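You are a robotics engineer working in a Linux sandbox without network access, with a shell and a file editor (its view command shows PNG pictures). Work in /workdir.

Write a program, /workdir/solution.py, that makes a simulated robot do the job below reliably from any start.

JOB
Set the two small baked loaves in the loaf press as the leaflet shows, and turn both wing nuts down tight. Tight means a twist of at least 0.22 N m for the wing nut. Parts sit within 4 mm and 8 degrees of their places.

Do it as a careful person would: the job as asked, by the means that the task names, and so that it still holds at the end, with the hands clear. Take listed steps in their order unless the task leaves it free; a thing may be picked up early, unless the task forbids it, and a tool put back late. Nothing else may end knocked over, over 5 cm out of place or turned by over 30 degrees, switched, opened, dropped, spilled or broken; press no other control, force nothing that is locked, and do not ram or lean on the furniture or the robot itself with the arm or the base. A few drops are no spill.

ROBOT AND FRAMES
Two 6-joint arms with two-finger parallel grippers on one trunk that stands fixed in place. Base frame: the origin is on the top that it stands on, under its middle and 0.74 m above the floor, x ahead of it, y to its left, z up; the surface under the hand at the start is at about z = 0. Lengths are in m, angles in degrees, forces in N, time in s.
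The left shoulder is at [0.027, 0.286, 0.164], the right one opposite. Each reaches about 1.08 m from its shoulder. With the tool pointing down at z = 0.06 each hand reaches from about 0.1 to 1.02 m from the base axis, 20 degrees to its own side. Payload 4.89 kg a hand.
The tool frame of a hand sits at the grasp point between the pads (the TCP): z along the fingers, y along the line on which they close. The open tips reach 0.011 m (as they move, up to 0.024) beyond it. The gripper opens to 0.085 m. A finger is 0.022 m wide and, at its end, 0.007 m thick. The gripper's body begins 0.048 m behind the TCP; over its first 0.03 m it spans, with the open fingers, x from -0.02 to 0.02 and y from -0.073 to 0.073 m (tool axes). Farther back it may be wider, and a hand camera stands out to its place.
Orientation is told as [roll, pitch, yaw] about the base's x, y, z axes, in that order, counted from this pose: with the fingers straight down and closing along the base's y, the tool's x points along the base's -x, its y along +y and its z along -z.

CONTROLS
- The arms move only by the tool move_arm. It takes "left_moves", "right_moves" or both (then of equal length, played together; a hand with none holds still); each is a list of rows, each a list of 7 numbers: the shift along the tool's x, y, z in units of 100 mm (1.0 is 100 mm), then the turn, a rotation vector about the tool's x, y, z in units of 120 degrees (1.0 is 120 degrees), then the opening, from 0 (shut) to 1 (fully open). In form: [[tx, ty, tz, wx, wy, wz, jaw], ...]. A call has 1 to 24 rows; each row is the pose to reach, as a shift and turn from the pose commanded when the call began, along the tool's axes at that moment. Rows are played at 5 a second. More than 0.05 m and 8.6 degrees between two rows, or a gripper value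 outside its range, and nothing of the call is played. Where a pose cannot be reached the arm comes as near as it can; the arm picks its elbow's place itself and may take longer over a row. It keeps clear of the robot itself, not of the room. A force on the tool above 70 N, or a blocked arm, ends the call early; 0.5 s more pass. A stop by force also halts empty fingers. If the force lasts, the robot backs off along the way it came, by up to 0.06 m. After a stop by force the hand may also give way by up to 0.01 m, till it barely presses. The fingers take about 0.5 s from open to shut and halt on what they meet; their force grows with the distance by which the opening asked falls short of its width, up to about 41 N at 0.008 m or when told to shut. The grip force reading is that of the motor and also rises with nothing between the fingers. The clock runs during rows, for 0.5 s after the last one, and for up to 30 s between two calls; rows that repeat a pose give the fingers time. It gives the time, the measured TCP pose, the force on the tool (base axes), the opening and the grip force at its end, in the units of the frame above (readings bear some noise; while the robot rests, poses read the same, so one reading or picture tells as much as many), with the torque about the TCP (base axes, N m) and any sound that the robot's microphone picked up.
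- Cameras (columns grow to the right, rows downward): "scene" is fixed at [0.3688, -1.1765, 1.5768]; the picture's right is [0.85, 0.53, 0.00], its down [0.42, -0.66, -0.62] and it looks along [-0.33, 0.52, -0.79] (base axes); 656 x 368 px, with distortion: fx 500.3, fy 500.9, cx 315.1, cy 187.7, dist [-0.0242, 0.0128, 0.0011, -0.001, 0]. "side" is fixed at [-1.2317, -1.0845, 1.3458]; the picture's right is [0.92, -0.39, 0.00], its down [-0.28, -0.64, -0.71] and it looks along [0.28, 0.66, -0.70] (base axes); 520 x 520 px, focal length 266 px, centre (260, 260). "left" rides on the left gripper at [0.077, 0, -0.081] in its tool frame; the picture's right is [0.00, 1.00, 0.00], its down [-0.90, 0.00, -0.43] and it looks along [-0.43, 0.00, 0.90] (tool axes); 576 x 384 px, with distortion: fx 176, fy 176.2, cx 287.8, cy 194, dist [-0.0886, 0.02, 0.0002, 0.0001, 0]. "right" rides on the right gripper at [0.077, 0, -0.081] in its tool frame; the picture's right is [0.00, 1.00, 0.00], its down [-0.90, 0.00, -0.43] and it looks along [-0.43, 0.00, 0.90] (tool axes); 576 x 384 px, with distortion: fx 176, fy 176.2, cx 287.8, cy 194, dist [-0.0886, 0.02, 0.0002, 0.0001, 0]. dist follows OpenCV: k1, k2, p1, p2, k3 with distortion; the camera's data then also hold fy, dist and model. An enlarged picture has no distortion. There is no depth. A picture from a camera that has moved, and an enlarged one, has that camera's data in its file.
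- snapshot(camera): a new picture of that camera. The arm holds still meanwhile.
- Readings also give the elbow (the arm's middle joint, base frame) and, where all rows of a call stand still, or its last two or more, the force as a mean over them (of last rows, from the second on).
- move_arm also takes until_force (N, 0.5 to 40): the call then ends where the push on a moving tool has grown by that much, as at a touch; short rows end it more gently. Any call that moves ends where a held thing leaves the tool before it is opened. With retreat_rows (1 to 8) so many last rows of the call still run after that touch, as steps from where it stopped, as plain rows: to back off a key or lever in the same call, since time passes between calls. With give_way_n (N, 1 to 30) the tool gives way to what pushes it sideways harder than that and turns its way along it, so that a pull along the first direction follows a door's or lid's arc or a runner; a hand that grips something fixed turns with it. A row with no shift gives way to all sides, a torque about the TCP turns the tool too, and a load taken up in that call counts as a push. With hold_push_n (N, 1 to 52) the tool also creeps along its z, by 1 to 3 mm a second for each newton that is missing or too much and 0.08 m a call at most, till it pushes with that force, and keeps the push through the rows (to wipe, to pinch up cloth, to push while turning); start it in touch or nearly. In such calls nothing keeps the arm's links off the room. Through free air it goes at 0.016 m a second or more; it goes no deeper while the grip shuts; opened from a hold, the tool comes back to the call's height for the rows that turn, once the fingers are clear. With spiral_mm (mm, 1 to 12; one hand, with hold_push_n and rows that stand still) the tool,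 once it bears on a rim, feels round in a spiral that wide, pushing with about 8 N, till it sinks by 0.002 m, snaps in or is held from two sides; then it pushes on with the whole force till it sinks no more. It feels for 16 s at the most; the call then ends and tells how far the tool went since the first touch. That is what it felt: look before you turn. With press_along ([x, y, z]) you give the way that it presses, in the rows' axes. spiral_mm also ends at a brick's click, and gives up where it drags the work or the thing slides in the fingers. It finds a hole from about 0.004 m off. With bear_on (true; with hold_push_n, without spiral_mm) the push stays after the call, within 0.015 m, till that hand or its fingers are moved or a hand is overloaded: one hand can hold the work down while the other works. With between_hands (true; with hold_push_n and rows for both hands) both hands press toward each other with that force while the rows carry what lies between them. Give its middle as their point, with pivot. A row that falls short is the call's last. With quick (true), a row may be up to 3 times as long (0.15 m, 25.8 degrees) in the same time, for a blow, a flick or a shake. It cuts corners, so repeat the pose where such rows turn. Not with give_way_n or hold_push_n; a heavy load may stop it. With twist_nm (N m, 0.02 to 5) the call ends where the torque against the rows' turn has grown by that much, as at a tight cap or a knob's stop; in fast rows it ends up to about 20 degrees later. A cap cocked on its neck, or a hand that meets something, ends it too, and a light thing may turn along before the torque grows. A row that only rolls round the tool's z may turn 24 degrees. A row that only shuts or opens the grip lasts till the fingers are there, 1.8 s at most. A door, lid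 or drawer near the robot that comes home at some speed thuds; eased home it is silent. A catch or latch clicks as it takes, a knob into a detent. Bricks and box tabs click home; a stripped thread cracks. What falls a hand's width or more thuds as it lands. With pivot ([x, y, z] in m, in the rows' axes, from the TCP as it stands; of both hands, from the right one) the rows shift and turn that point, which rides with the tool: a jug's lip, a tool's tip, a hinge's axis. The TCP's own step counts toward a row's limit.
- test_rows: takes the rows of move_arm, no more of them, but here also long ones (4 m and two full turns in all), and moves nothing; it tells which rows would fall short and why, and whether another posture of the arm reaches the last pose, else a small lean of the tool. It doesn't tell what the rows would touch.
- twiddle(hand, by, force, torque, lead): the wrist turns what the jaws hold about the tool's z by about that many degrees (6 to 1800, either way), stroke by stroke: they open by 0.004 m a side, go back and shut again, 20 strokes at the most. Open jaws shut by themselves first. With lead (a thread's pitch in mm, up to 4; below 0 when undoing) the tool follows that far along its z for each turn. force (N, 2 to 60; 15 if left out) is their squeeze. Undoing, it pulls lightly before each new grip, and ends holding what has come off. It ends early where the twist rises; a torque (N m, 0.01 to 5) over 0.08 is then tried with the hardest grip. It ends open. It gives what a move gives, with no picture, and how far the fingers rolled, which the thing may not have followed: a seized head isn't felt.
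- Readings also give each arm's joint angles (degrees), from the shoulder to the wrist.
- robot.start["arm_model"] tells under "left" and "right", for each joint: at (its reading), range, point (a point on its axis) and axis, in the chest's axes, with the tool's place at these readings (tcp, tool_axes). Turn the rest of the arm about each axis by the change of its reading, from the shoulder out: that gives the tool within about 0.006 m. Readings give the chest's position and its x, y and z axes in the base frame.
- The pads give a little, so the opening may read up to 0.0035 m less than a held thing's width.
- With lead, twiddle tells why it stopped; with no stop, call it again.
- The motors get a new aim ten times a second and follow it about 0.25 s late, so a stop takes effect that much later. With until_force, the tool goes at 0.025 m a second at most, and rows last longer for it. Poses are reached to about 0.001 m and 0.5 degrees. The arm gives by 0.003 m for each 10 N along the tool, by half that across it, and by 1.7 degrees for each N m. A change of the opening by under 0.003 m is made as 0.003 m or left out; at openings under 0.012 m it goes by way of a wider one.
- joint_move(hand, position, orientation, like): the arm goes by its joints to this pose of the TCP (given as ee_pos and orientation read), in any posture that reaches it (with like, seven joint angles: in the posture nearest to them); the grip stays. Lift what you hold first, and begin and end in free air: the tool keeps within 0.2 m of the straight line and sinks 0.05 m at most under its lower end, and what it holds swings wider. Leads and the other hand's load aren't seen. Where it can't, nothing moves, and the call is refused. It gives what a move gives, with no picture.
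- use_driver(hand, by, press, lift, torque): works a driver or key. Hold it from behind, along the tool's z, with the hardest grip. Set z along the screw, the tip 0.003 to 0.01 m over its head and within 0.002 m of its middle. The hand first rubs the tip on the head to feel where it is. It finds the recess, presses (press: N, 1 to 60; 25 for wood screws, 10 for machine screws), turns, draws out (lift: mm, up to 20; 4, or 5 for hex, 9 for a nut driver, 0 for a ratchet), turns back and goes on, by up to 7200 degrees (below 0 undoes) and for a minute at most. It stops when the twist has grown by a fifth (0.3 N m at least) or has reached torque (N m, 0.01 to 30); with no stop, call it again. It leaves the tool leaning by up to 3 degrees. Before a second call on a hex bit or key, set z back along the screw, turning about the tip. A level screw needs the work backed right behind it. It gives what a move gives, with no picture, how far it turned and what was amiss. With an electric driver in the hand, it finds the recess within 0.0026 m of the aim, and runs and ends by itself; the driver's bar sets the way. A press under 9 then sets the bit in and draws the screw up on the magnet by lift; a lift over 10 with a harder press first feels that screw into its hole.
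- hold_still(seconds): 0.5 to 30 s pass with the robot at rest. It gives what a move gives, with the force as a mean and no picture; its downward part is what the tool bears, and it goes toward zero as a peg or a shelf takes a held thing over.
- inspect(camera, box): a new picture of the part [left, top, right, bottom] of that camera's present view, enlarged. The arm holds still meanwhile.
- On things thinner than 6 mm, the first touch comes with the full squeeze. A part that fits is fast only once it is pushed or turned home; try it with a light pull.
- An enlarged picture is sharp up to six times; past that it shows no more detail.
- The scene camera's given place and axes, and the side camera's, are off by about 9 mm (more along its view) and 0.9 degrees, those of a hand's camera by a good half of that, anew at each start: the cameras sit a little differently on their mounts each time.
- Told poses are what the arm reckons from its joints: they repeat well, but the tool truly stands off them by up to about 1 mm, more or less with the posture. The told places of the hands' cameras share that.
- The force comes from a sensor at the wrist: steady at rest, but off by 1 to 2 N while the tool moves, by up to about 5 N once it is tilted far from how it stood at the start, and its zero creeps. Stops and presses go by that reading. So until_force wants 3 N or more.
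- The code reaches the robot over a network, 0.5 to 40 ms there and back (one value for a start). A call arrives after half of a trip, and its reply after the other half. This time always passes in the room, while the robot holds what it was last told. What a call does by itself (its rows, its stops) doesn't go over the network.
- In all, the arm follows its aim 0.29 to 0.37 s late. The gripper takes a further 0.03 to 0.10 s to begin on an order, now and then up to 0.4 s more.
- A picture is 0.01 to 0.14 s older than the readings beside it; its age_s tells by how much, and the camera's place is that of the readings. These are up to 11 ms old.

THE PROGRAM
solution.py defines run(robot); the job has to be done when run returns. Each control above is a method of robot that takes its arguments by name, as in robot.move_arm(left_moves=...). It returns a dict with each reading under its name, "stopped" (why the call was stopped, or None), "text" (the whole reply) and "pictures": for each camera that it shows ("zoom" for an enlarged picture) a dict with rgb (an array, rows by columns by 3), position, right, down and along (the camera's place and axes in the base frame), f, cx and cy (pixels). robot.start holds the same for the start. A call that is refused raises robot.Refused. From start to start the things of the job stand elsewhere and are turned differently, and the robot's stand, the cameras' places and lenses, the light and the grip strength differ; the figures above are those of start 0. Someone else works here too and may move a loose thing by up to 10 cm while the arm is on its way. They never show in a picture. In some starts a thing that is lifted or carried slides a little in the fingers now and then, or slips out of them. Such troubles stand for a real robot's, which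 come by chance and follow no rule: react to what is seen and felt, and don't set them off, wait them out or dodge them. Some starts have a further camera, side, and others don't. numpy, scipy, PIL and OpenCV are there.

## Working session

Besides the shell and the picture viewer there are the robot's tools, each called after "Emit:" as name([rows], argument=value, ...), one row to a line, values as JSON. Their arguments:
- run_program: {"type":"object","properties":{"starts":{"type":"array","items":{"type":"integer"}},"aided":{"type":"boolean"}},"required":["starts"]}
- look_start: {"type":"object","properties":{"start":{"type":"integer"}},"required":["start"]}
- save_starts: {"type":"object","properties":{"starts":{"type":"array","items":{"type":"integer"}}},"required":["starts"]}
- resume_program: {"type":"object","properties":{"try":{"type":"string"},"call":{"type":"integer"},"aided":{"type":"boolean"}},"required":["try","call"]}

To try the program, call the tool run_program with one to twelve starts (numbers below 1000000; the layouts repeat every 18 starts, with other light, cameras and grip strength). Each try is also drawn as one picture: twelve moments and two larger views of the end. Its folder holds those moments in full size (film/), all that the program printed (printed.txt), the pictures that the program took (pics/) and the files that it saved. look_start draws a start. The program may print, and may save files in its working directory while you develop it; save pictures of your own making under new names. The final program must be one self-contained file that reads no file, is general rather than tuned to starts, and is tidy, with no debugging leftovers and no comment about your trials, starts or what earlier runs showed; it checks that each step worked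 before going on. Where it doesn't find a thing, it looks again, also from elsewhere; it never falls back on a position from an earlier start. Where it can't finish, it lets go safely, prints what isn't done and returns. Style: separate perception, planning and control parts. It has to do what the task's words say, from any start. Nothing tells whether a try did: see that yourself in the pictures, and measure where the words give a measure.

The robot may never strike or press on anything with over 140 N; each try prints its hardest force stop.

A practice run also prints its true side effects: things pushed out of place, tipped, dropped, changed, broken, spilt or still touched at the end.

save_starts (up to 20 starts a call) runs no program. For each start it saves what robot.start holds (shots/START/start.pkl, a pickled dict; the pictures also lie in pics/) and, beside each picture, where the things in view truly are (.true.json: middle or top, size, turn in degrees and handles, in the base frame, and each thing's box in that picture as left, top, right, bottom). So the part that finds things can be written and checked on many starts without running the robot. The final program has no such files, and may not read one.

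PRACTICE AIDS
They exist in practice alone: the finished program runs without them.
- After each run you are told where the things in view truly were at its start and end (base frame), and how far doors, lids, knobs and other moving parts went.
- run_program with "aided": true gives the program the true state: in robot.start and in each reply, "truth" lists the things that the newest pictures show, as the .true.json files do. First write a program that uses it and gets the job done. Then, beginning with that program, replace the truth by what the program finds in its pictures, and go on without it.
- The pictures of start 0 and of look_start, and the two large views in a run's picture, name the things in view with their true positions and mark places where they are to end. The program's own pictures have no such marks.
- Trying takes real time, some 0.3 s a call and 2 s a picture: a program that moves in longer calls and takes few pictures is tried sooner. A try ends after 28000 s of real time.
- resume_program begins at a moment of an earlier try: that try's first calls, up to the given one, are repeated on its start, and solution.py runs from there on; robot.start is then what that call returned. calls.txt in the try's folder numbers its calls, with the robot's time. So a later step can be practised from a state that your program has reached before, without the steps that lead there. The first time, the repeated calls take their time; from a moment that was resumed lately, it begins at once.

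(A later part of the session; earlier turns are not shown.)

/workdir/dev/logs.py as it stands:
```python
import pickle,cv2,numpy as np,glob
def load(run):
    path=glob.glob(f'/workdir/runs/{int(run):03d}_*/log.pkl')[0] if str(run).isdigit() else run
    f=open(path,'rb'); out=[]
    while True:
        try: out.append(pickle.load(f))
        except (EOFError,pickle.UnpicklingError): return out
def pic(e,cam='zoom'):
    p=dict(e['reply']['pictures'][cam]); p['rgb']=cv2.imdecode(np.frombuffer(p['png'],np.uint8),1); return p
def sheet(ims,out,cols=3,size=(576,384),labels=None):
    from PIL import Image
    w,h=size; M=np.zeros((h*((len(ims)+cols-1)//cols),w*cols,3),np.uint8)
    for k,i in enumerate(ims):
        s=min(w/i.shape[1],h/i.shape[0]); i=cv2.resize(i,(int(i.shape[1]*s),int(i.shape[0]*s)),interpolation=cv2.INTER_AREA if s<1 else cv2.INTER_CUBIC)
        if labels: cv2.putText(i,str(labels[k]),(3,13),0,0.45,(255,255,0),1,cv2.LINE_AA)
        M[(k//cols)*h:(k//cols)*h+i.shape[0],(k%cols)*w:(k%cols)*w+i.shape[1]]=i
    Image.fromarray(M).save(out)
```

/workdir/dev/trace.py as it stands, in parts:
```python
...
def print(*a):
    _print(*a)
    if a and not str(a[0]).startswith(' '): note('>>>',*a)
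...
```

```bash
cd /workdir && python3 - <<'E'
import sys; sys.path.insert(0,'dev')
from logs import *
L=load('runs/015_start38/log.pkl')
for e in L:
    s=e['reply'].get('stopped') or ''
    if s and 'row\'s line' not in s: print(e['n'],e['reply'].get('t'),s[:200],e['reply']['right_ee_pos'],e['reply']['right_contact_force'],e['reply']['left_ee_pos'])
E
grep -v "cannot play" runs/015_start38/notes.txt | tail -12 | cut -c1-150;  python3 dev/pics.py 015_start38 620-697 778-782
```

```text
782 760.4 stopped in row 1 (right hand): the force on the tool passed its limit at 70 N (the readings are from after the stop); the commanded pose is now the measured one [0.2444, -0.1205, 0.0381] [-0.7, 0.5, 0.5] [0.3003, 0.26, 0.5591]
836 814.9 stopped in row 20 (right hand): the held thing left the tool; the commanded pose is now the measured one [0.2591, -0.022, 0.1921] [-1.6, 0.3, 3.8] [0.3003, 0.2608, 0.5595]
  969 #1001 >>> Setback: the fingers met something on the way to a wing nut.
  972 #1005 PICK wing nut right [ 124.4 -199.4    8.2] cost 1.8+3.8+1.4 tilt 45/45 
  977 #1009   fit refit wing nut 0.77 seen1.00 d [-0.1 -0.   0.  -0.2 -0.5  0.1] err[ 0.3 -0.4  0.2] yaw0.6 tilt90.5/90
  981 #1011   feel True left [0.2 0.5 2.5] dF [-0.3 -0.2  1. ]
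  981 #1011 >>> Setback: the fingers met something on the way to a wing nut.
  984 #1015 PICK wing nut right [ 124.3 -199.4    8.2] cost 1.5+4.1+1.4 tilt 46/45 
  994 #1020   fit refit wing nut 0.85 seen1.00 d [ 0.2  0.8  0.  -0.1 -0.1 -0.4] err[0.5 0.4 0.2] yaw0.1 tilt90.6/90
  998 #1022   feel True left [0.  0.5 2.5] dF [0.4 0.4 0.6]
  998 #1022 >>> Setback: the fingers met something on the way to a wing nut.
  998 #1022 >>> Not done, because the fingers met something on the way to a wing nut: the wing nuts, tightening the wing nuts.
 1001 #1031 >>> While clearing the hands: the right hand finds no free way.
 1001 #1031 END real 789
```

View /tmp/s.png

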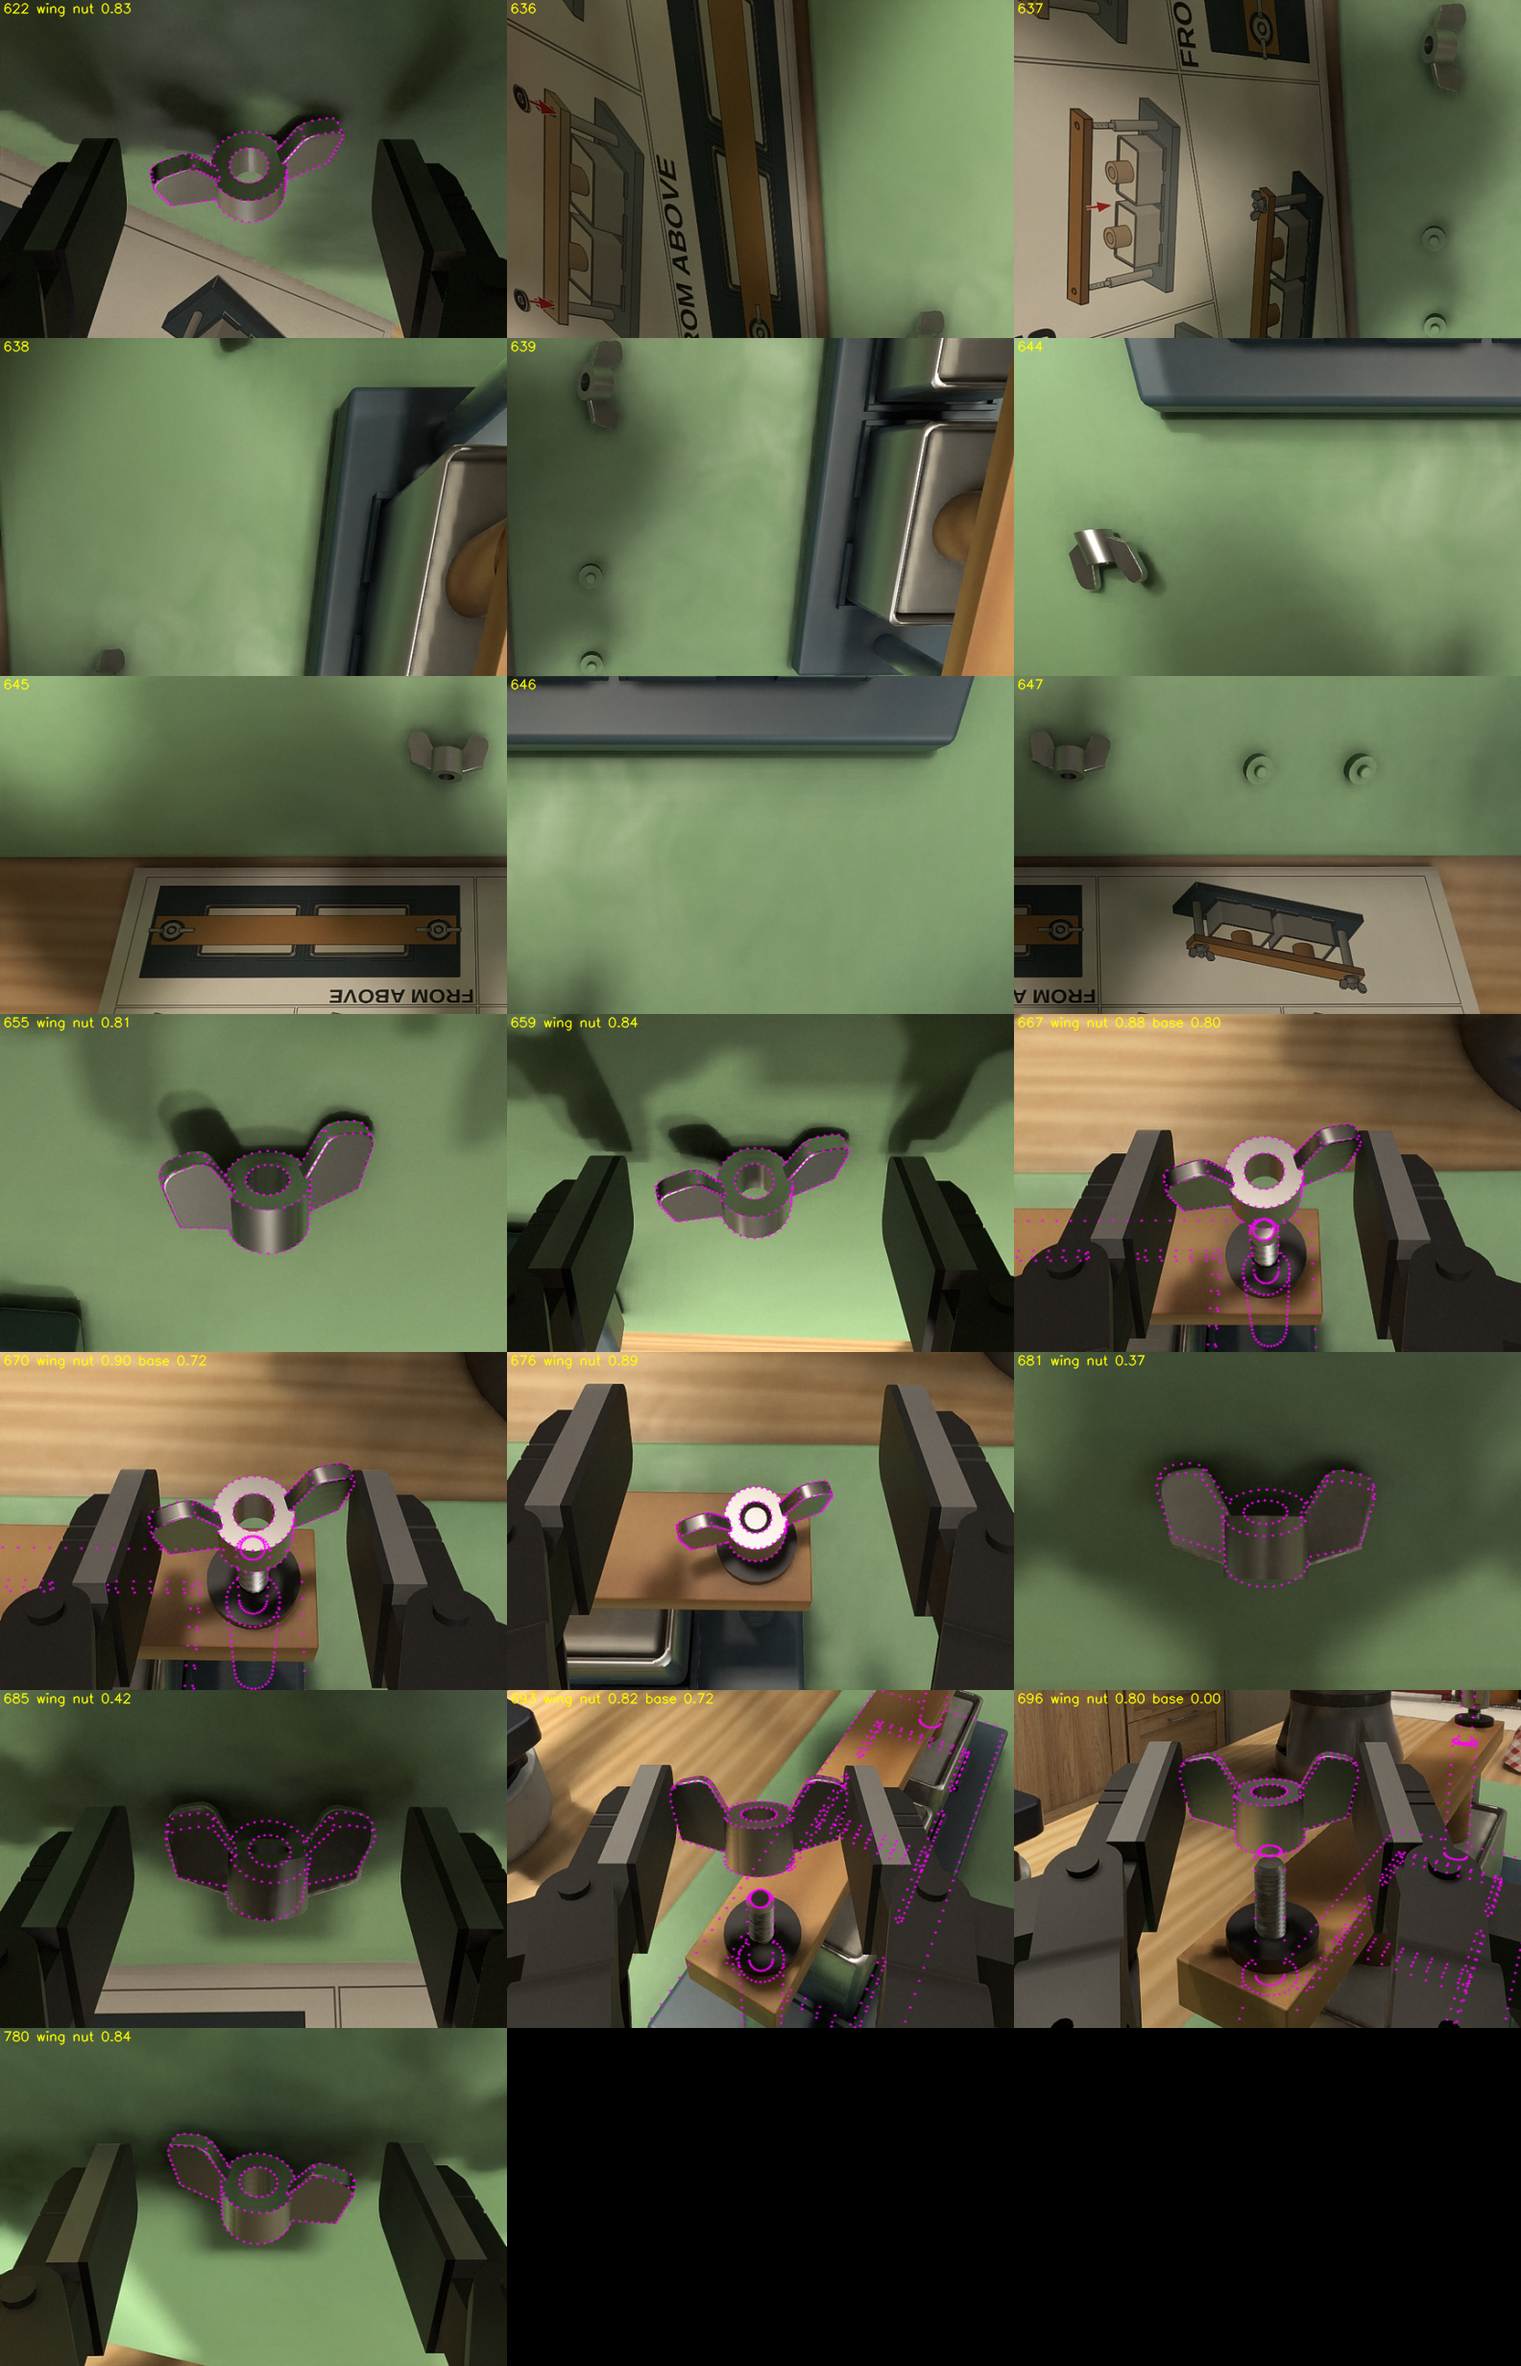

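```bash
cd /workdir && wc -l src/*.py && cat src/a_geometry.py src/b_edges.py
```

```text
   136 src/a_geometry.py
   308 src/b_edges.py
    98 src/c_shapes.py
   105 src/d_kinds.py
   216 src/e_finder.py
    58 src/f_scene.py
   110 src/l_grips.py
    93 src/m_kinematics.py
   108 src/n_room.py
    33 src/o_paths.py
   223 src/p_planner.py
   134 src/s_arms.py
    50 src/t_mover.py
   140 src/u_surveyor.py
   188 src/v_handler.py
   121 src/w_screwing.py
   130 src/x_job.py
  2251 total
import collections
import functools
import itertools
from dataclasses import dataclass

import cv2
import numpy as np
from scipy import ndimage
from scipy.linalg import block_diag
from scipy.spatial import ConvexHull
from scipy.spatial.transform import Rotation

# ======================================================================================
# Geometry. Poses are 4 x 4 matrices, lengths are in metres and angles in degrees.
# ======================================================================================

MM = 0.001
EX, EY, EZ = np.eye(3)
HANDS = ("left", "right")
DOWN = np.diag([-1.0, 1.0, -1.0, 1.0])  # the tool with its fingers straight down
FULL_OPENING = 0.085
ROW_STEP, ROW_TURN = 0.04, 8.0


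def unit(v):
    v = np.asarray(v, float)
    return v / np.maximum(np.linalg.norm(v, axis=-1, keepdims=True), 1e-12)


def pose(rotation=None, position=(0, 0, 0)):
    T = np.eye(4)
    if rotation is not None:
        T[:3, :3] = rotation
    T[:3, 3] = position
    return T


def shift(x=0.0, y=0.0, z=0.0):
    return pose(None, (x, y, z))


def spin(vector):
    """Rotation matrix of a rotation vector in radians."""
    return cv2.Rodrigues(np.asarray(vector, float))[0]


def turn(axis, degrees):
    return pose(spin(unit(axis) * np.radians(degrees)))


def rotation_vector(R):
    return Rotation.from_matrix(R[:3, :3]).as_rotvec()


def inverse(T):
    return pose(T[:3, :3].T, -T[:3, :3].T @ T[:3, 3])


def transform(T, points):
    return np.asarray(points) @ T[:3, :3].T + T[:3, 3]


def moved(T, offset):
    return pose(T[:3, :3], T[:3, 3] + offset)


def nudged(T, step):
    """The pose shifted by step[:3] and turned about its own origin by step[3:] (radians)."""
    return pose(spin(step[3:]) @ T[:3, :3], T[:3, 3] + step[:3])


def difference(A, B):
    """The step that nudges pose B onto pose A."""
    return np.r_[A[:3, 3] - B[:3, 3], rotation_vector(A[:3, :3] @ B[:3, :3].T)]


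def distance(A, B):
    return float(np.linalg.norm(A[:3, 3] - B[:3, 3]))


def angle(a, b):
    return np.degrees(np.arccos(np.clip(unit(a) @ unit(b), -1, 1)))


def turn_between(A, B):
    return np.degrees(np.linalg.norm(difference(A, B)[3:]))


def aligning(a, b):
    """The smallest rotation that takes direction a to direction b."""
    axis = np.cross(unit(a), unit(b))
    if np.linalg.norm(axis) < 1e-9:
        axis = np.cross(a, EX + 0.3 * EY)
    return turn(axis, angle(a, b))


def heading(direction):
    return np.degrees(np.arctan2(direction[1], direction[0]))


def unspun(T, like):
    """The pose turned about its own z until its x is nearest to that of another pose."""
    return T @ turn(EZ, heading(T[:3, :3].T @ like[:3, 0]))


def other(hand):
    return HANDS[hand == "left"]


def string_of_balls(first, last, radius, count):
    """Rows of x, y, z and radius: balls evenly spaced from one centre to another."""
    return np.c_[np.linspace(first, last, count), np.full(count, radius)]


def blend(A, B, shares):
    """Poses at the given shares of the straight way from A to B."""
    step = difference(B, A)
    return np.array([nudged(A, share * step) for share in shares])


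class Solid:
    """A box with rounded upright edges, for keeping clear of; fully rounded it is a cylinder."""

    def __init__(self, frame, half, radius=0.0, margin=0.0):
        self.frame, self.half, self.radius, self.margin = frame, np.array(half, float), radius, margin
        extent = np.abs(frame[:3, :3]) @ self.half + margin
        self.low, self.high = frame[:3, 3] - extent, frame[:3, 3] + extent

    def at(self, T, margin=0.0):
        return Solid(T @ self.frame, self.half, self.radius, self.margin + margin)

    def distances(self, points):
        x, y, z = (np.abs((points - self.frame[:3, 3]) @ self.frame[:3, :3]) - self.half).T
        x, y = x + self.radius, y + self.radius
        side = np.hypot(np.maximum(x, 0), np.maximum(y, 0)) + np.minimum(np.maximum(x, y), 0) - self.radius
        return np.hypot(np.maximum(side, 0), np.maximum(z, 0)) + np.minimum(np.maximum(side, z), 0) - self.margin


# ======================================================================================
# Perception: pictures, and fitting a known shape to their edges
# ======================================================================================

PLAIN_GREEN = (-0.19, -0.29)
HUE_SPREAD = 0.05
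MATERIALS = {  # the range of each material's hue, counted from the hue of the green board
    "green": ((-0.01, -0.02), (0.02, 0.02)),
    "blue": ((-0.03, 0.39), (0.08, 0.32)),
    "grey": ((0.18, 0.25), (0.25, 0.15)),
    "crust": ((0.43, 0.13), (0.64, -0.06)),
    "wood": ((0.34, 0.04), (0.54, -0.38)),
}


class Shape:
    """A rigid thing as a union of convex solids, with sample points along its edges."""

    def __init__(self, spacing):
        self.spacing = spacing
        self.solids, self.pieces = [], []  # the face planes and the corners of each solid
        self.samples = np.zeros((0, 15))  # point, tangent, two face normals, crease, rounding, solid

    def add_edge(self, a, b, normal_1, normal_2, crease=True, rounding=0.0, solid=-1):
        count = max(1, round(np.linalg.norm(b - a) / self.spacing))
        rest = np.r_[unit(b - a), normal_1, normal_2, crease, rounding, solid]
        points = a + (b - a) * ((np.arange(count) + 0.5) / count)[:, None]
        self.samples = np.vstack([self.samples, np.c_[points, np.tile(rest, (count, 1))]])

    def add_solid(self, corners, rounding=0.0, creases=True, edges=True):
        """Adds the hull of the corners, grown by the rounding radius."""
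        corners = np.asarray(corners, float)
        hull = ConvexHull(corners)
        normals = hull.equations[:, :3]
        for i, neighbours in enumerate(hull.neighbors if edges else ()):
            for j in neighbours[neighbours > i]:
                bend = angle(normals[i], normals[j])
                if bend > 0.5:
                    a, b = corners[np.intersect1d(hull.simplices[i], hull.simplices[j])]
                    self.add_edge(a, b, normals[i], normals[j], creases and bend > 35, rounding, len(self.solids))
        self.solids.append(np.unique(np.round(hull.equations - [0, 0, 0, 0.7 * rounding], 6), axis=0))
        self.pieces.append(corners + 0.8 * rounding * np.sign(corners - corners.mean(0)))
        return self

    @property
    def corners(self):
        return np.vstack(self.pieces)

    def add_loop(self, points, normal):
        """Adds a closed line drawn on a face, such as the mouth of a hole."""
        for a, b in zip(points, np.roll(points, -1, 0)):
            self.add_edge(a, b, normal, normal)
        return self

    def outline(self, eye, self_hiding=True):
        """Points and tangents of the edges seen from the eye, all in the shape's frame."""
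        s = self.samples
        sight = eye - s[:, :3]
        front_1, front_2 = (s[:, 6:9] * sight).sum(1) > 0, (s[:, 9:12] * sight).sum(1) > 0
        seen = (front_1 != front_2) | (front_1 & front_2 & (s[:, 12] > 0))
        s, sight, rim = s[seen], sight[seen], (front_1 != front_2)[seen]
        outward = unit(s[:, 6:9] + s[:, 9:12])
        across = unit(np.cross(s[:, 3:6], sight))
        across *= np.sign((across * outward).sum(1))[:, None]
        points = s[:, :3] + s[:, 13:14] * np.where(rim[:, None], across, outward)
        if self_hiding and len(self.solids) > 1:
            free = ~self.hides(eye, points, own=s[:, 14])
            points, s = points[free], s[free]
        return points, s[:, 3:6]

    def hides(self, eye, points, margin=-0.2 * MM, own=None):
        """Which of the points the solids hide from the eye."""
        hidden = np.zeros(len(points), bool)
        for index, planes in enumerate(self.solids):
            outside = planes[:, :3] @ eye + planes[:, 3] - margin
            rate = (points - eye) @ planes[:, :3].T
            with np.errstate(divide="ignore", invalid="ignore"):
                crossing = -outside / rate
            enter = np.where(rate < 0, crossing, 0).max(1)
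            leave = np.where(rate >= 0, crossing, 1).min(1)
            hit = np.maximum(enter, 0) < np.minimum(leave, 1)
            hidden |= hit if own is None else hit & (own != index)
        return hidden


class View:
    """An undistorted picture from a hand camera, and what is known to block its sight."""

    def __init__(self, rgb, f, centre, tool, mount, filled=None):
        self.rgb, self.f, self.centre = rgb, f, np.array(centre)
        self.tool, self.camera = tool, tool @ mount
        self.size = np.array(rgb.shape[1::-1])
        self.filled = np.pad(np.ones(self.size[::-1] - 6, bool), 3) if filled is None else filled
        self.screens = []   # (shape, pose) of what stands in front of all else: the hand, the leaflet
        self.blockers = []  # (shape, pose) of other things that may hide a part
        self.green = np.array(PLAIN_GREEN)  # the board's hue as this camera shows it
        self._blurred, self._materials, self._open = {}, None, None

    @property
    def eye(self):
        return self.camera[:3, 3]

    def project(self, points):
        """Pixel places and depths of points of the base frame."""
        local = (np.asarray(points) - self.eye) @ self.camera[:3, :3]
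        depth = np.maximum(local[..., 2], 1e-3)
        return self.centre + self.f * local[..., :2] / depth[..., None], depth

    def covers(self, pixels):
        columns, rows = np.moveaxis(np.clip(np.rint(pixels), 0, self.size - 1).astype(int), -1, 0)
        return self.filled[rows, columns]

    def sees(self, points):
        seen = self.covers(self.project(points)[0])
        for shape, T in self.screens + self.blockers:
            back = inverse(T)
            seen[seen] = ~shape.hides(transform(back, self.eye), transform(back, points[seen]), 0.5 * MM)
        return seen

    def blurred(self, blur):
        blur = 0.8 * 1.5 ** max(0, round(np.log(max(blur, 0.1) / 0.8) / np.log(1.5)))
        if blur not in self._blurred:
            self._blurred[blur] = cv2.GaussianBlur(self.rgb.astype(np.float32), (0, 0), blur) + 15
        return self._blurred[blur]

    def hues(self):
        """Logarithms of red and blue over green, which shadows leave almost alone."""
        levels = np.log(cv2.GaussianBlur(self.rgb.astype(np.float32), (0, 0), 1.0) + 6)
        return levels[..., ::2] - levels[..., 1:2]

    def material(self, name):
        """How likely each pixel shows the material."""
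        if self._materials is None:
            hues, fits = self.hues() - self.green.astype(np.float32), {}
            for key, ends in MATERIALS.items():
                first, last = np.array(ends, np.float32)
                along = np.clip((hues - first) @ (last - first) / ((last - first) ** 2).sum(), 0, 1)
                fits[key] = np.exp(-((hues - first - along[..., None] * (last - first)) ** 2).sum(2) / (2 * HUE_SPREAD ** 2))
            total = sum(fits.values()) + 1e-4
            self._materials = {key: fit / total for key, fit in fits.items()}
            # Wooden parts differ from the wooden table only by being yellower.
            self._materials["wood"] *= np.clip((0.05 - hues[..., 1]) / 0.2, 0, 2)
        return self._materials[name]

    def silhouette(self, shape, T, corner=(0, 0), size=None):
        """The pixels that a shape covers, in the whole picture or in a window of it."""
        mask = np.zeros(tuple(self.size if size is None else size)[::-1], np.uint8)
        for piece in shape.pieces:
            pixels, depth = self.project(transform(T, piece))
            outline = cv2.convexHull(np.rint(8 * np.clip(pixels - corner, -1e4, 1e4)).astype(np.int32))
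            if depth.max() > 0.01:
                cv2.fillConvexPoly(mask, outline, 1, shift=3)
        return mask

    def open_pixels(self):
        """The pixels that no screen covers."""
        if self._open is None:
            self._open = self.filled & (sum(self.silhouette(shape, T) for shape, T in self.screens) == 0)
        return self._open

    def add_screen(self, shape, T):
        self.screens, self._open = self.screens + [(shape, T)], None

    def remount(self, mount):
        self.camera, self._open = self.tool @ mount, None

    def image_normals(self, points, tangents):
        pixels, depth = self.project(points)
        along = unit(self.project(points + tangents * 1e-4)[0] - pixels)
        return pixels, depth, np.stack([-along[..., 1], along[..., 0]], -1)


def stitched(views):
    """One view made of several enlargements that were taken from the same place."""
    f = np.mean([view.f for view in views])
    low = np.min([-view.centre * f / view.f for view in views], 0)
    high = np.max([(view.size - view.centre) * f / view.f for view in views], 0)
    size = tuple((high - low).astype(int).tolist())
    total, weight = np.zeros(size[::-1] + (3,), np.float32), np.zeros(size[::-1], np.float32)
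    for view in views:
        warp = np.c_[np.eye(2) * f / view.f, -low - view.centre * f / view.f]
        inner = np.pad(np.ones(view.size[::-1] - 4, np.float32), 2)
        share = cv2.warpAffine(cv2.distanceTransform(inner.astype(np.uint8), cv2.DIST_C, 3), warp, size)
        total += share[..., None] * cv2.warpAffine(view.rgb, warp, size, flags=cv2.INTER_CUBIC, borderMode=cv2.BORDER_REPLICATE)
        weight += share
    rgb = (total / np.maximum(weight, 1e-6)[..., None]).astype(np.uint8)
    tool = views[0].tool
    return View(rgb, f, -low, tool, inverse(tool) @ views[0].camera, ndimage.binary_erosion(weight > 0, iterations=3))


def sample(image, pixels):
    pixels = pixels.astype(np.float32)
    return cv2.remap(image, pixels[..., 0], pixels[..., 1], cv2.INTER_LINEAR, borderMode=cv2.BORDER_REPLICATE)


class EdgeMatch:
    """For each visible edge point of a shape, the strongest picture edges across it."""
    KEPT = 4
    HALF_STRENGTH = 0.06

    def __init__(self, view, shape, T, reach):
        local, tangents = shape.outline(transform(inverse(T), view.eye))
        points = transform(T, local)
        seen = view.sees(points)
        self.view, self.local, self.possible = view, local[seen], len(local)
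        self.count = len(self.local)
        if self.count == 0:
            return
        self.pixels, depth, self.normals = view.image_normals(points[seen], tangents[seen] @ T[:3, :3].T)
        self.scale = depth / view.f
        span = max(reach / np.median(self.scale), 4.0)
        step = max(0.75, span / 16)
        offsets = np.arange(-round(span / step) - 2, round(span / step) + 3) * step
        image = view.blurred(step)
        line = self.pixels[:, None] + offsets[:, None] * self.normals[:, None]
        along = (self.normals[:, ::-1] * [1, -1])[:, None] * max(1.5, 1.5 * step)
        profile = sum(sample(image, line + k * along) for k in (-1, 0, 1)) / 3
        slope = (profile[:, 2:] - profile[:, :-2]) / profile.mean(1, keepdims=True)
        grey = slope.mean(2, keepdims=True)
        strength = np.sqrt(grey[..., 0] ** 2 + 3 * ((slope - grey) ** 2).sum(2))
        before, peak, after = strength[:, :-2], strength[:, 1:-1], strength[:, 2:]
        height = peak - 0.7 * np.percentile(strength, 35, axis=1)[:, None]
        height = np.where((peak > before) & (peak >= after), np.maximum(height, 0), 0)
        place = offsets[2:-2] + step * 0.5 * (before - after) / np.minimum(before - 2 * peak + after, -1e-9)
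        best = np.argsort(-height, 1)[:, :self.KEPT]
        height = np.take_along_axis(height, best, 1)
        self.places = np.where(height > 0, np.take_along_axis(place, best, 1), 0)
        self.weights = height ** 2 / (height ** 2 + self.HALF_STRENGTH ** 2) * np.sqrt(height / (height[:, :1] + 1e-9))

    def pull(self, T, width):
        """Per point: the gap to the likeliest edge in metres, its weight, and the way to close it."""
        points = transform(T, self.local)
        pixels, _ = self.view.project(points)
        gaps = (self.places - ((pixels - self.pixels) * self.normals).sum(1)[:, None]) * self.scale[:, None]
        width = np.maximum(width, 0.8 * self.scale)[:, None]
        likely = self.weights * np.exp(-0.5 * (gaps / width) ** 2)
        total = likely.sum(1) + 1e-12
        lean = ((pixels - self.view.centre) * self.normals).sum(1) / self.view.f
        way = np.c_[self.normals, -lean] @ self.view.camera[:3, :3].T
        return points, (likely * gaps).sum(1) / total, total / (total + 0.15), way, likely.max(1)


@dataclass
class Fit:
    pose: np.ndarray
    score: float  # share of the visible edge points that lie on a picture edge
    seen: float   # share of the edge points that are in sight


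EDGE_NOISE = 0.5 * MM


def belief(shift_spread, turn_spread, axes=None):
    """Weights that hold a fit near its guess; the spreads count along the given axes."""
    axes = np.eye(3) if axes is None else axes[:3, :3]
    weights = np.zeros((6, 6))
    weights[:3, :3] = axes @ np.diag(np.ones(3) / np.square(shift_spread)) @ axes.T
    weights[3:, 3:] = axes @ np.diag(np.ones(3) / np.radians(turn_spread) ** 2) @ axes.T
    return weights


def fit_shape(shape, guess, views, reach=4 * MM, hold=None, finest=0.35 * MM):
    """Refines a pose, coarse to fine, until the shape's edges lie on the pictures' edges."""
    hold = belief(0.02, 20) if hold is None else hold
    T, width = guess, reach / 2
    for last in itertools.count():
        matches = [EdgeMatch(view, shape, T, 2.5 * width + 0.5 * MM) for view in views]
        possible = sum(m.possible for m in matches)
        matches = [m for m in matches if m.count]
        if sum(m.count for m in matches) < 8:
            return Fit(T, 0.0, 0.0)
        for _ in range(4):
            normal, right = hold.copy(), hold @ difference(guess, T)
            for match in matches:
                points, gaps, weights, way, _ = match.pull(T, width)
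                rows = np.c_[way, np.cross(points - T[:3, 3], way)]
                weighted = rows.T * weights / max(EDGE_NOISE, 0.5 * width) ** 2
                normal += weighted @ rows
                right += weighted @ gaps
            T = nudged(T, np.linalg.solve(normal, right))
        if width <= finest:
            support = np.concatenate([m.pull(T, 1.5 * finest)[4] for m in matches])
            return Fit(T, float(support.mean()), len(support) / possible)
        width = max(finest, width * 0.55)


def calibrated_mount(told, mount, views, shape, guess, hold):
    """Adjusts a camera's mount and a landmark's pose until all views agree. Also tells how well the worst one does."""
    T = guess
    for width in MM * np.array([8, 6, 5, 3, 2, 1.2, 0.8, 0.5, 0.4, 0.4]):
        normal, support = block_diag(belief(8 * MM, 0.8), hold), []
        right = normal @ np.r_[difference(told, mount), difference(guess, T)]
        for view in views:
            view.remount(mount)
            match = EdgeMatch(view, shape, T, 2.5 * width + 0.5 * MM)
            if match.count:
                points, gaps, weights, way, found = match.pull(T, width)
                tool_axes = view.tool[:3, :3]
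                rows = np.c_[-way @ tool_axes, -np.cross(points - view.eye, way) @ tool_axes, way, np.cross(points - T[:3, 3], way)]
                weighted = rows.T * weights / max(EDGE_NOISE, 0.5 * width) ** 2
                normal += weighted @ rows
                right += weighted @ gaps
                support.append(found.mean())
        step = np.linalg.solve(normal, right)
        mount, T = nudged(mount, step[:6]), nudged(T, step[6:])
    return mount, min(support, default=0.0)
```

```bash
cd /workdir && cat src/c_shapes.py src/d_kinds.py src/f_scene.py
```

```text
# ======================================================================================
# The parts of the loaf press. Each has its origin under its middle and x along its length.
# Their measures are in millimetres.
# ======================================================================================

STUD_X, SHOULDER_Z, STUD_TOP_Z = 125, 100, 136.5
SEAT_X, SEAT_Z = 52, 18


def block(length, width, bottom, top, x=0.0, y=0.0, inset=0.0):
    """Corners of a box given in millimetres."""
    dx, dy = length / 2 - inset, width / 2 - inset
    return MM * np.array(list(itertools.product((x - dx, x + dx), (y - dy, y + dy), (bottom + inset, top - inset))))


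def ring(diameter, z, x=0.0, sides=32):
    """Points of a level circle given in millimetres."""
    a = np.arange(sides) * 2 * np.pi / sides
    return MM * np.c_[x + diameter / 2 * np.cos(a), diameter / 2 * np.sin(a), np.full(sides, z)]


def drum(diameter, bottom, top, x=0.0):
    return np.vstack([ring(diameter, bottom, x), ring(diameter, top, x)])


def rounded_oblong(length, width, radius, z):
    """Points of a level rectangle with round corners given in millimetres."""
    return MM * np.array([(sx * (length / 2 - radius) + radius * np.cos(a), sy * (width / 2 - radius) + radius * np.sin(a), z)
                          for k, (sx, sy) in enumerate(((1, 1), (-1, 1), (-1, -1), (1, -1)))
                          for a in np.radians(90 * k + np.array([0, 30, 60, 90]))])


def tube_shape(diameter, bore, height, spacing):
    shape = Shape(spacing).add_solid(drum(diameter, 0, height))
    return shape.add_loop(ring(bore, height, sides=20), EZ).add_loop(ring(bore, 0, sides=20), -EZ)


def base_shape():
    shape = Shape(7 * MM).add_solid(block(290, 100, 0, 18, inset=3), 3 * MM, creases=False)
    for side in (-1, 1):
        x = side * STUD_X
        shape.add_solid(drum(15, 18, SHOULDER_Z, x))
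        shape.add_solid(np.vstack([drum(7.8, SHOULDER_Z, STUD_TOP_Z - 2, x), ring(5.7, STUD_TOP_Z, x)]))
        for end in (-1, 1):
            shape.add_solid(block(3, 66, 17, 22, side * SEAT_X + end * 48.5))
            for y in (-31.5, 31.5):
                shape.add_solid(block(35, 3, 17, 22, side * SEAT_X + end * 29.5, y))
    return shape


def bar_shape():
    shape = Shape(5 * MM).add_solid(block(284, 32, 0, 14))
    for x in (-STUD_X, STUD_X):
        shape.add_loop(ring(10, 14, x, 16), EZ).add_loop(ring(10, 0, x, 16), -EZ)
    return shape


def mould_shape():
    outer = np.vstack([rounded_oblong(91.5, 57.5, 6, z) for z in (0, 54)])
    return Shape(4 * MM).add_solid(outer).add_loop(rounded_oblong(86.7, 53.3, 3.5, 54), EZ)


def mould_walls():
    shape = Shape(1)
    for side in (-1, 1):
        shape.add_solid(block(88, 2, 0, 54, y=side * 27.7), edges=False).add_solid(block(2, 54, 0, 54, x=side * 44.6), edges=False)
    return shape


def plate_shape():
    shape = Shape(3 * MM).add_solid(block(83, 49, 0, 8, inset=1.7), 1.7 * MM, creases=False)
    return shape.add_solid(np.vstack([drum(16, 8, 25.4), ring(12, 29)]))


WING = [(7, 2.6), (18.7, 6.2), (21, 16.8), (20.6, 18.8), (19, 20.2), (14, 21.1), (12, 20.2), (7, 11.8)]


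def nut_shape():
    shape = tube_shape(17, 8.7, 12, 1.5 * MM)
    for side in (-1, 1):
        shape.add_solid(MM * np.array([(side * x, y, z) for x, z in WING for y in (-1.85, 1.85)]))
    return shape


@functools.lru_cache(128)
def hand_shape(gap):
    """The fingers and the palm at an opening, as far as they can block the hand camera's sight."""
    y, z = gap / 2 / MM, finger_reach(gap) / MM
    shape = Shape(1).add_solid(block(40, 60, -110, -48), edges=False)
    for side in (-1, 1):
        pieces = [block(23, 8, z - 38, z + 0.5, y=y + 3.8), block(16, 14, z - 42, z - 6, y=y + 7),
                  np.vstack([block(40, 16, z - 50, z - 37, y=y + 9), block(30, 14, z - 58, z - 44, y=y + 27),
                             block(40, 66, -92, -80, y=36)])]
        for corners in pieces:
            shape.add_solid(corners * [1, side, 1], edges=False)
    return shape


def box_solid(length, width, bottom, top, x=0.0, y=0.0, radius=0.0):
    return Solid(shift(x * MM, y * MM, (bottom + top) / 2 * MM), MM * np.array([length, width, top - bottom]) / 2, radius * MM)


def drum_solid(diameter, bottom, top, x=0.0):
    return box_solid(diameter, diameter, bottom, top, x, radius=diameter / 2)


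@dataclass
class Rest:
    """A way in which a part can lie on a level floor."""
    tip: np.ndarray         # its turn from upright
    period: float           # the turn about the vertical that brings it to the same look
    usual: bool = True
    rolls: bool = False     # whether it may also have rolled about its own z
    raised: float = 0.0     # the height of a holder under it


@dataclass
class Kind:
    name: str
    count: int
    material: str
    shape: Shape
    solids: list
    rests: list
    turns: int              # how many turns about its z leave it looking the same
    flips: bool = False     # whether it is the same upside down
    yaw_step: float = 15.0  # how finely its turn has to be guessed before a fit
    walls: Shape = None     # what hides other things, if it is hollow

    def __post_init__(self):
        corners = self.shape.corners
        self.middle = (corners.min(0) + corners.max(0)) / 2
        self.radius = np.linalg.norm(corners - self.middle, axis=1).max()
        self.skin = np.vstack([corners, self.shape.samples[:, :3]])
        flips = [np.eye(4), shift(z=2 * self.middle[2]) @ turn(EX, 180)][:1 + self.flips]
        self.symmetries = np.array([turn(EZ, 360 * k / self.turns) @ flip for flip in flips for k in range(self.turns)])

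    @property
    def is_round(self):
        return self.turns > 2

    def lying(self, rest, yaw):
        """Its pose in a rest with its middle at the origin."""
        return turn(EZ, yaw) @ rest.tip @ shift(*-self.middle)


UPRIGHT = np.eye(4)
BASE = Kind("base", 1, "blue", base_shape(),
            [box_solid(290, 100, 0, 22)] + [drum_solid(*size, x) for x in (-STUD_X, STUD_X)
                                            for size in ((15, 18, SHOULDER_Z), (8, SHOULDER_Z, STUD_TOP_Z))],
            [Rest(UPRIGHT, 180)], turns=2, yaw_step=3)
BAR = Kind("bar", 1, "wood", bar_shape(), [box_solid(284, 32, 0, 14)],
           [Rest(UPRIGHT, 180), Rest(turn(EX, 90), 180, usual=False)], turns=2, flips=True, yaw_step=2)
MOULD = Kind("mould", 2, "grey", mould_shape(),
             [box_solid(91.5, 2.5, 0, 54, y=y) for y in (-27.5, 27.5)]
             + [box_solid(2.5, 57.5, 0, 54, x=x) for x in (-44.5, 44.5)] + [box_solid(91.5, 57.5, 0, 3)],
             [Rest(UPRIGHT, 180), Rest(turn(EX, 90), 360, usual=False), Rest(turn(EY, 90), 360, usual=False),
              Rest(turn(EX, 180), 180, usual=False)], turns=2, yaw_step=7.5, walls=mould_walls())
PLATE = Kind("plate", 2, "grey", plate_shape(), [box_solid(83, 49, 0, 8), drum_solid(16, 8, 29)],
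             [Rest(UPRIGHT, 180), Rest(turn(EX, 131), 360, usual=False), Rest(turn(EY, 149), 360, usual=False)],
             turns=2, yaw_step=7.5)
LOAF = Kind("loaf", 2, "crust", Shape(3 * MM).add_solid(block(81, 47, 0, 40, inset=5.5), 5.5 * MM, creases=False),
            [box_solid(82, 48, 0, 40, radius=5)],
            [Rest(UPRIGHT, 180), Rest(turn(EX, 90), 180, usual=False), Rest(turn(EY, 90), 180, usual=False)],
            turns=2, flips=True, yaw_step=7.5)
SPACER = Kind("spacer", 2, "wood", tube_shape(32, 17.3, 30, 2.5 * MM), [drum_solid(32, 0, 30)],
              [Rest(UPRIGHT, 0), Rest(turn(EX, 90), 180, rolls=True)], turns=24, flips=True, yaw_step=22.5)
WASHER = Kind("washer", 2, "grey", tube_shape(24, 8.8, 4, 2 * MM), [drum_solid(24, 0, 4)],
              [Rest(UPRIGHT, 0, raised=8 * MM), Rest(UPRIGHT, 0)], turns=24, flips=True)
NUT = Kind("wing nut", 2, "grey", nut_shape(), [drum_solid(17, 0, 12), box_solid(42, 3.7, 4, 21)],
           [Rest(UPRIGHT, 180), Rest(turn(EX, 90), 360, rolls=True), Rest(turn(EX, 130), 360, usual=False)],
           turns=2, yaw_step=20)
KINDS = (BASE, BAR, MOULD, PLATE, LOAF, SPACER, WASHER, NUT)

BOARD_SHAPE = Shape(12 * MM).add_solid(block(680, 310, 0, 12, inset=1), 1 * MM, creases=False)
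BOARD_SOLID = box_solid(680, 310, 0, 12)
LEAFLET_SHAPE = Shape(12 * MM).add_solid(block(420, 326, -0.5, 0.5, y=163), creases=False)
LEAFLET_SOLID = box_solid(424, 332, -150, 4, y=163)
LEAFLET_BEHIND_BOARD = shift(y=0.164) @ turn(EX, 54)


@dataclass(eq=False)
class Thing:
    kind: Kind
    pose: np.ndarray = None  # where it is, or was last seen
    lost: bool = False
    placed: bool = False

    @property
    def middle(self):
        return transform(self.pose, self.kind.middle)

    def resting_belief(self):
        """How far a closer look may correct the pose of the part where it rests."""
        upright, lying = abs(self.pose[2, 2]) > 0.9995, abs(self.pose[2, 2]) < 0.03
        if upright or lying:
            return resting_belief(self.pose, True, lying and any(rest.rolls for rest in self.kind.rests), 3 * MM)
        return belief([3 * MM, 3 * MM, 0.4 * MM], [1.5, 1.5, 5])

    def solids(self, margin=0.0):
        return [solid.at(self.pose, margin) for solid in self.kind.solids]


class Scene:
    """What is known of the work place: the robot's stand, the board, the leaflet and the parts."""
    REGION = (0.05, 0.64, -0.5, 0.54)
    SURROUNDINGS = [drum_solid(100, 0, 1200),                    # the robot's mast
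                    box_solid(2000, 800, 0, 200, y=1050),        # the counter to the left, with its things
                    box_solid(400, 3000, 0, 1200, x=1050)]       # the wall ahead
    LOOSE_HEIGHT, PRESS_HEIGHT, LEAFLET_HEIGHT = 0.075, 0.17, 0.28

    def __init__(self, feet):
        self.fixtures = self.SURROUNDINGS + [drum_solid(165, 0, 55).at(shift(*foot[:2])) for foot in feet]
        self.board = self.leaflet = None
        self.things = [Thing(kind, lost=True) for kind in KINDS for _ in range(kind.count)]
        self.base = self.of_kind(BASE)[0]

    def of_kind(self, kind):
        return [thing for thing in self.things if thing.kind is kind]

    def known(self, without=()):
        return [thing for thing in self.things if not thing.lost and thing not in without]

    def unknown_height(self):
        """The height under which things may stand that are not where they are thought to be."""
        return self.LEAFLET_HEIGHT if self.leaflet is None else self.PRESS_HEIGHT if self.base.lost else self.LOOSE_HEIGHT

    def solids(self, without=(), board=True):
        solids = self.fixtures + [solid for thing in self.known(without) for solid in thing.solids()]
        if self.leaflet is not None:
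            solids += [LEAFLET_SOLID.at(self.leaflet)] + [BOARD_SOLID.at(self.board)] * board
        return solids

    def ground(self):
        return Ground([BOARD_SOLID.at(self.board)])

    def fitted(self, thing, views, guess, reach, hold):
        """A fit of a part's pose that leaves out the edges which other parts hide."""
        for view in views:
            view.blockers = [(near.kind.walls or near.kind.shape, near.pose) for near in self.known([thing])
                             if distance(near.pose, guess) < near.kind.radius + thing.kind.radius + 0.1]
        fit = fit_shape(thing.kind.shape, guess, views, reach, hold)
        if thing.kind.is_round:
            fit.pose = unspun(fit.pose, guess)
        return fit

    def lose(self, thing):
        """Marks a part as one to be searched for. What has been placed on the base is lost along with it."""
        for other_thing in self.things:
            other_thing.lost |= other_thing is thing or (thing is self.base and other_thing.placed)

    def record(self, thing, T):
        """Notes where a part has been found. What has been placed on the base has moved along with it."""
        if thing is self.base and thing.pose is not None:
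            T = min(T @ BASE.symmetries, key=lambda variant: turn_between(variant, thing.pose))
            for rider in self.things:
                if rider.placed and rider is not thing:
                    rider.pose, rider.lost = T @ inverse(thing.pose) @ rider.pose, False
        thing.pose, thing.lost = T, False
```

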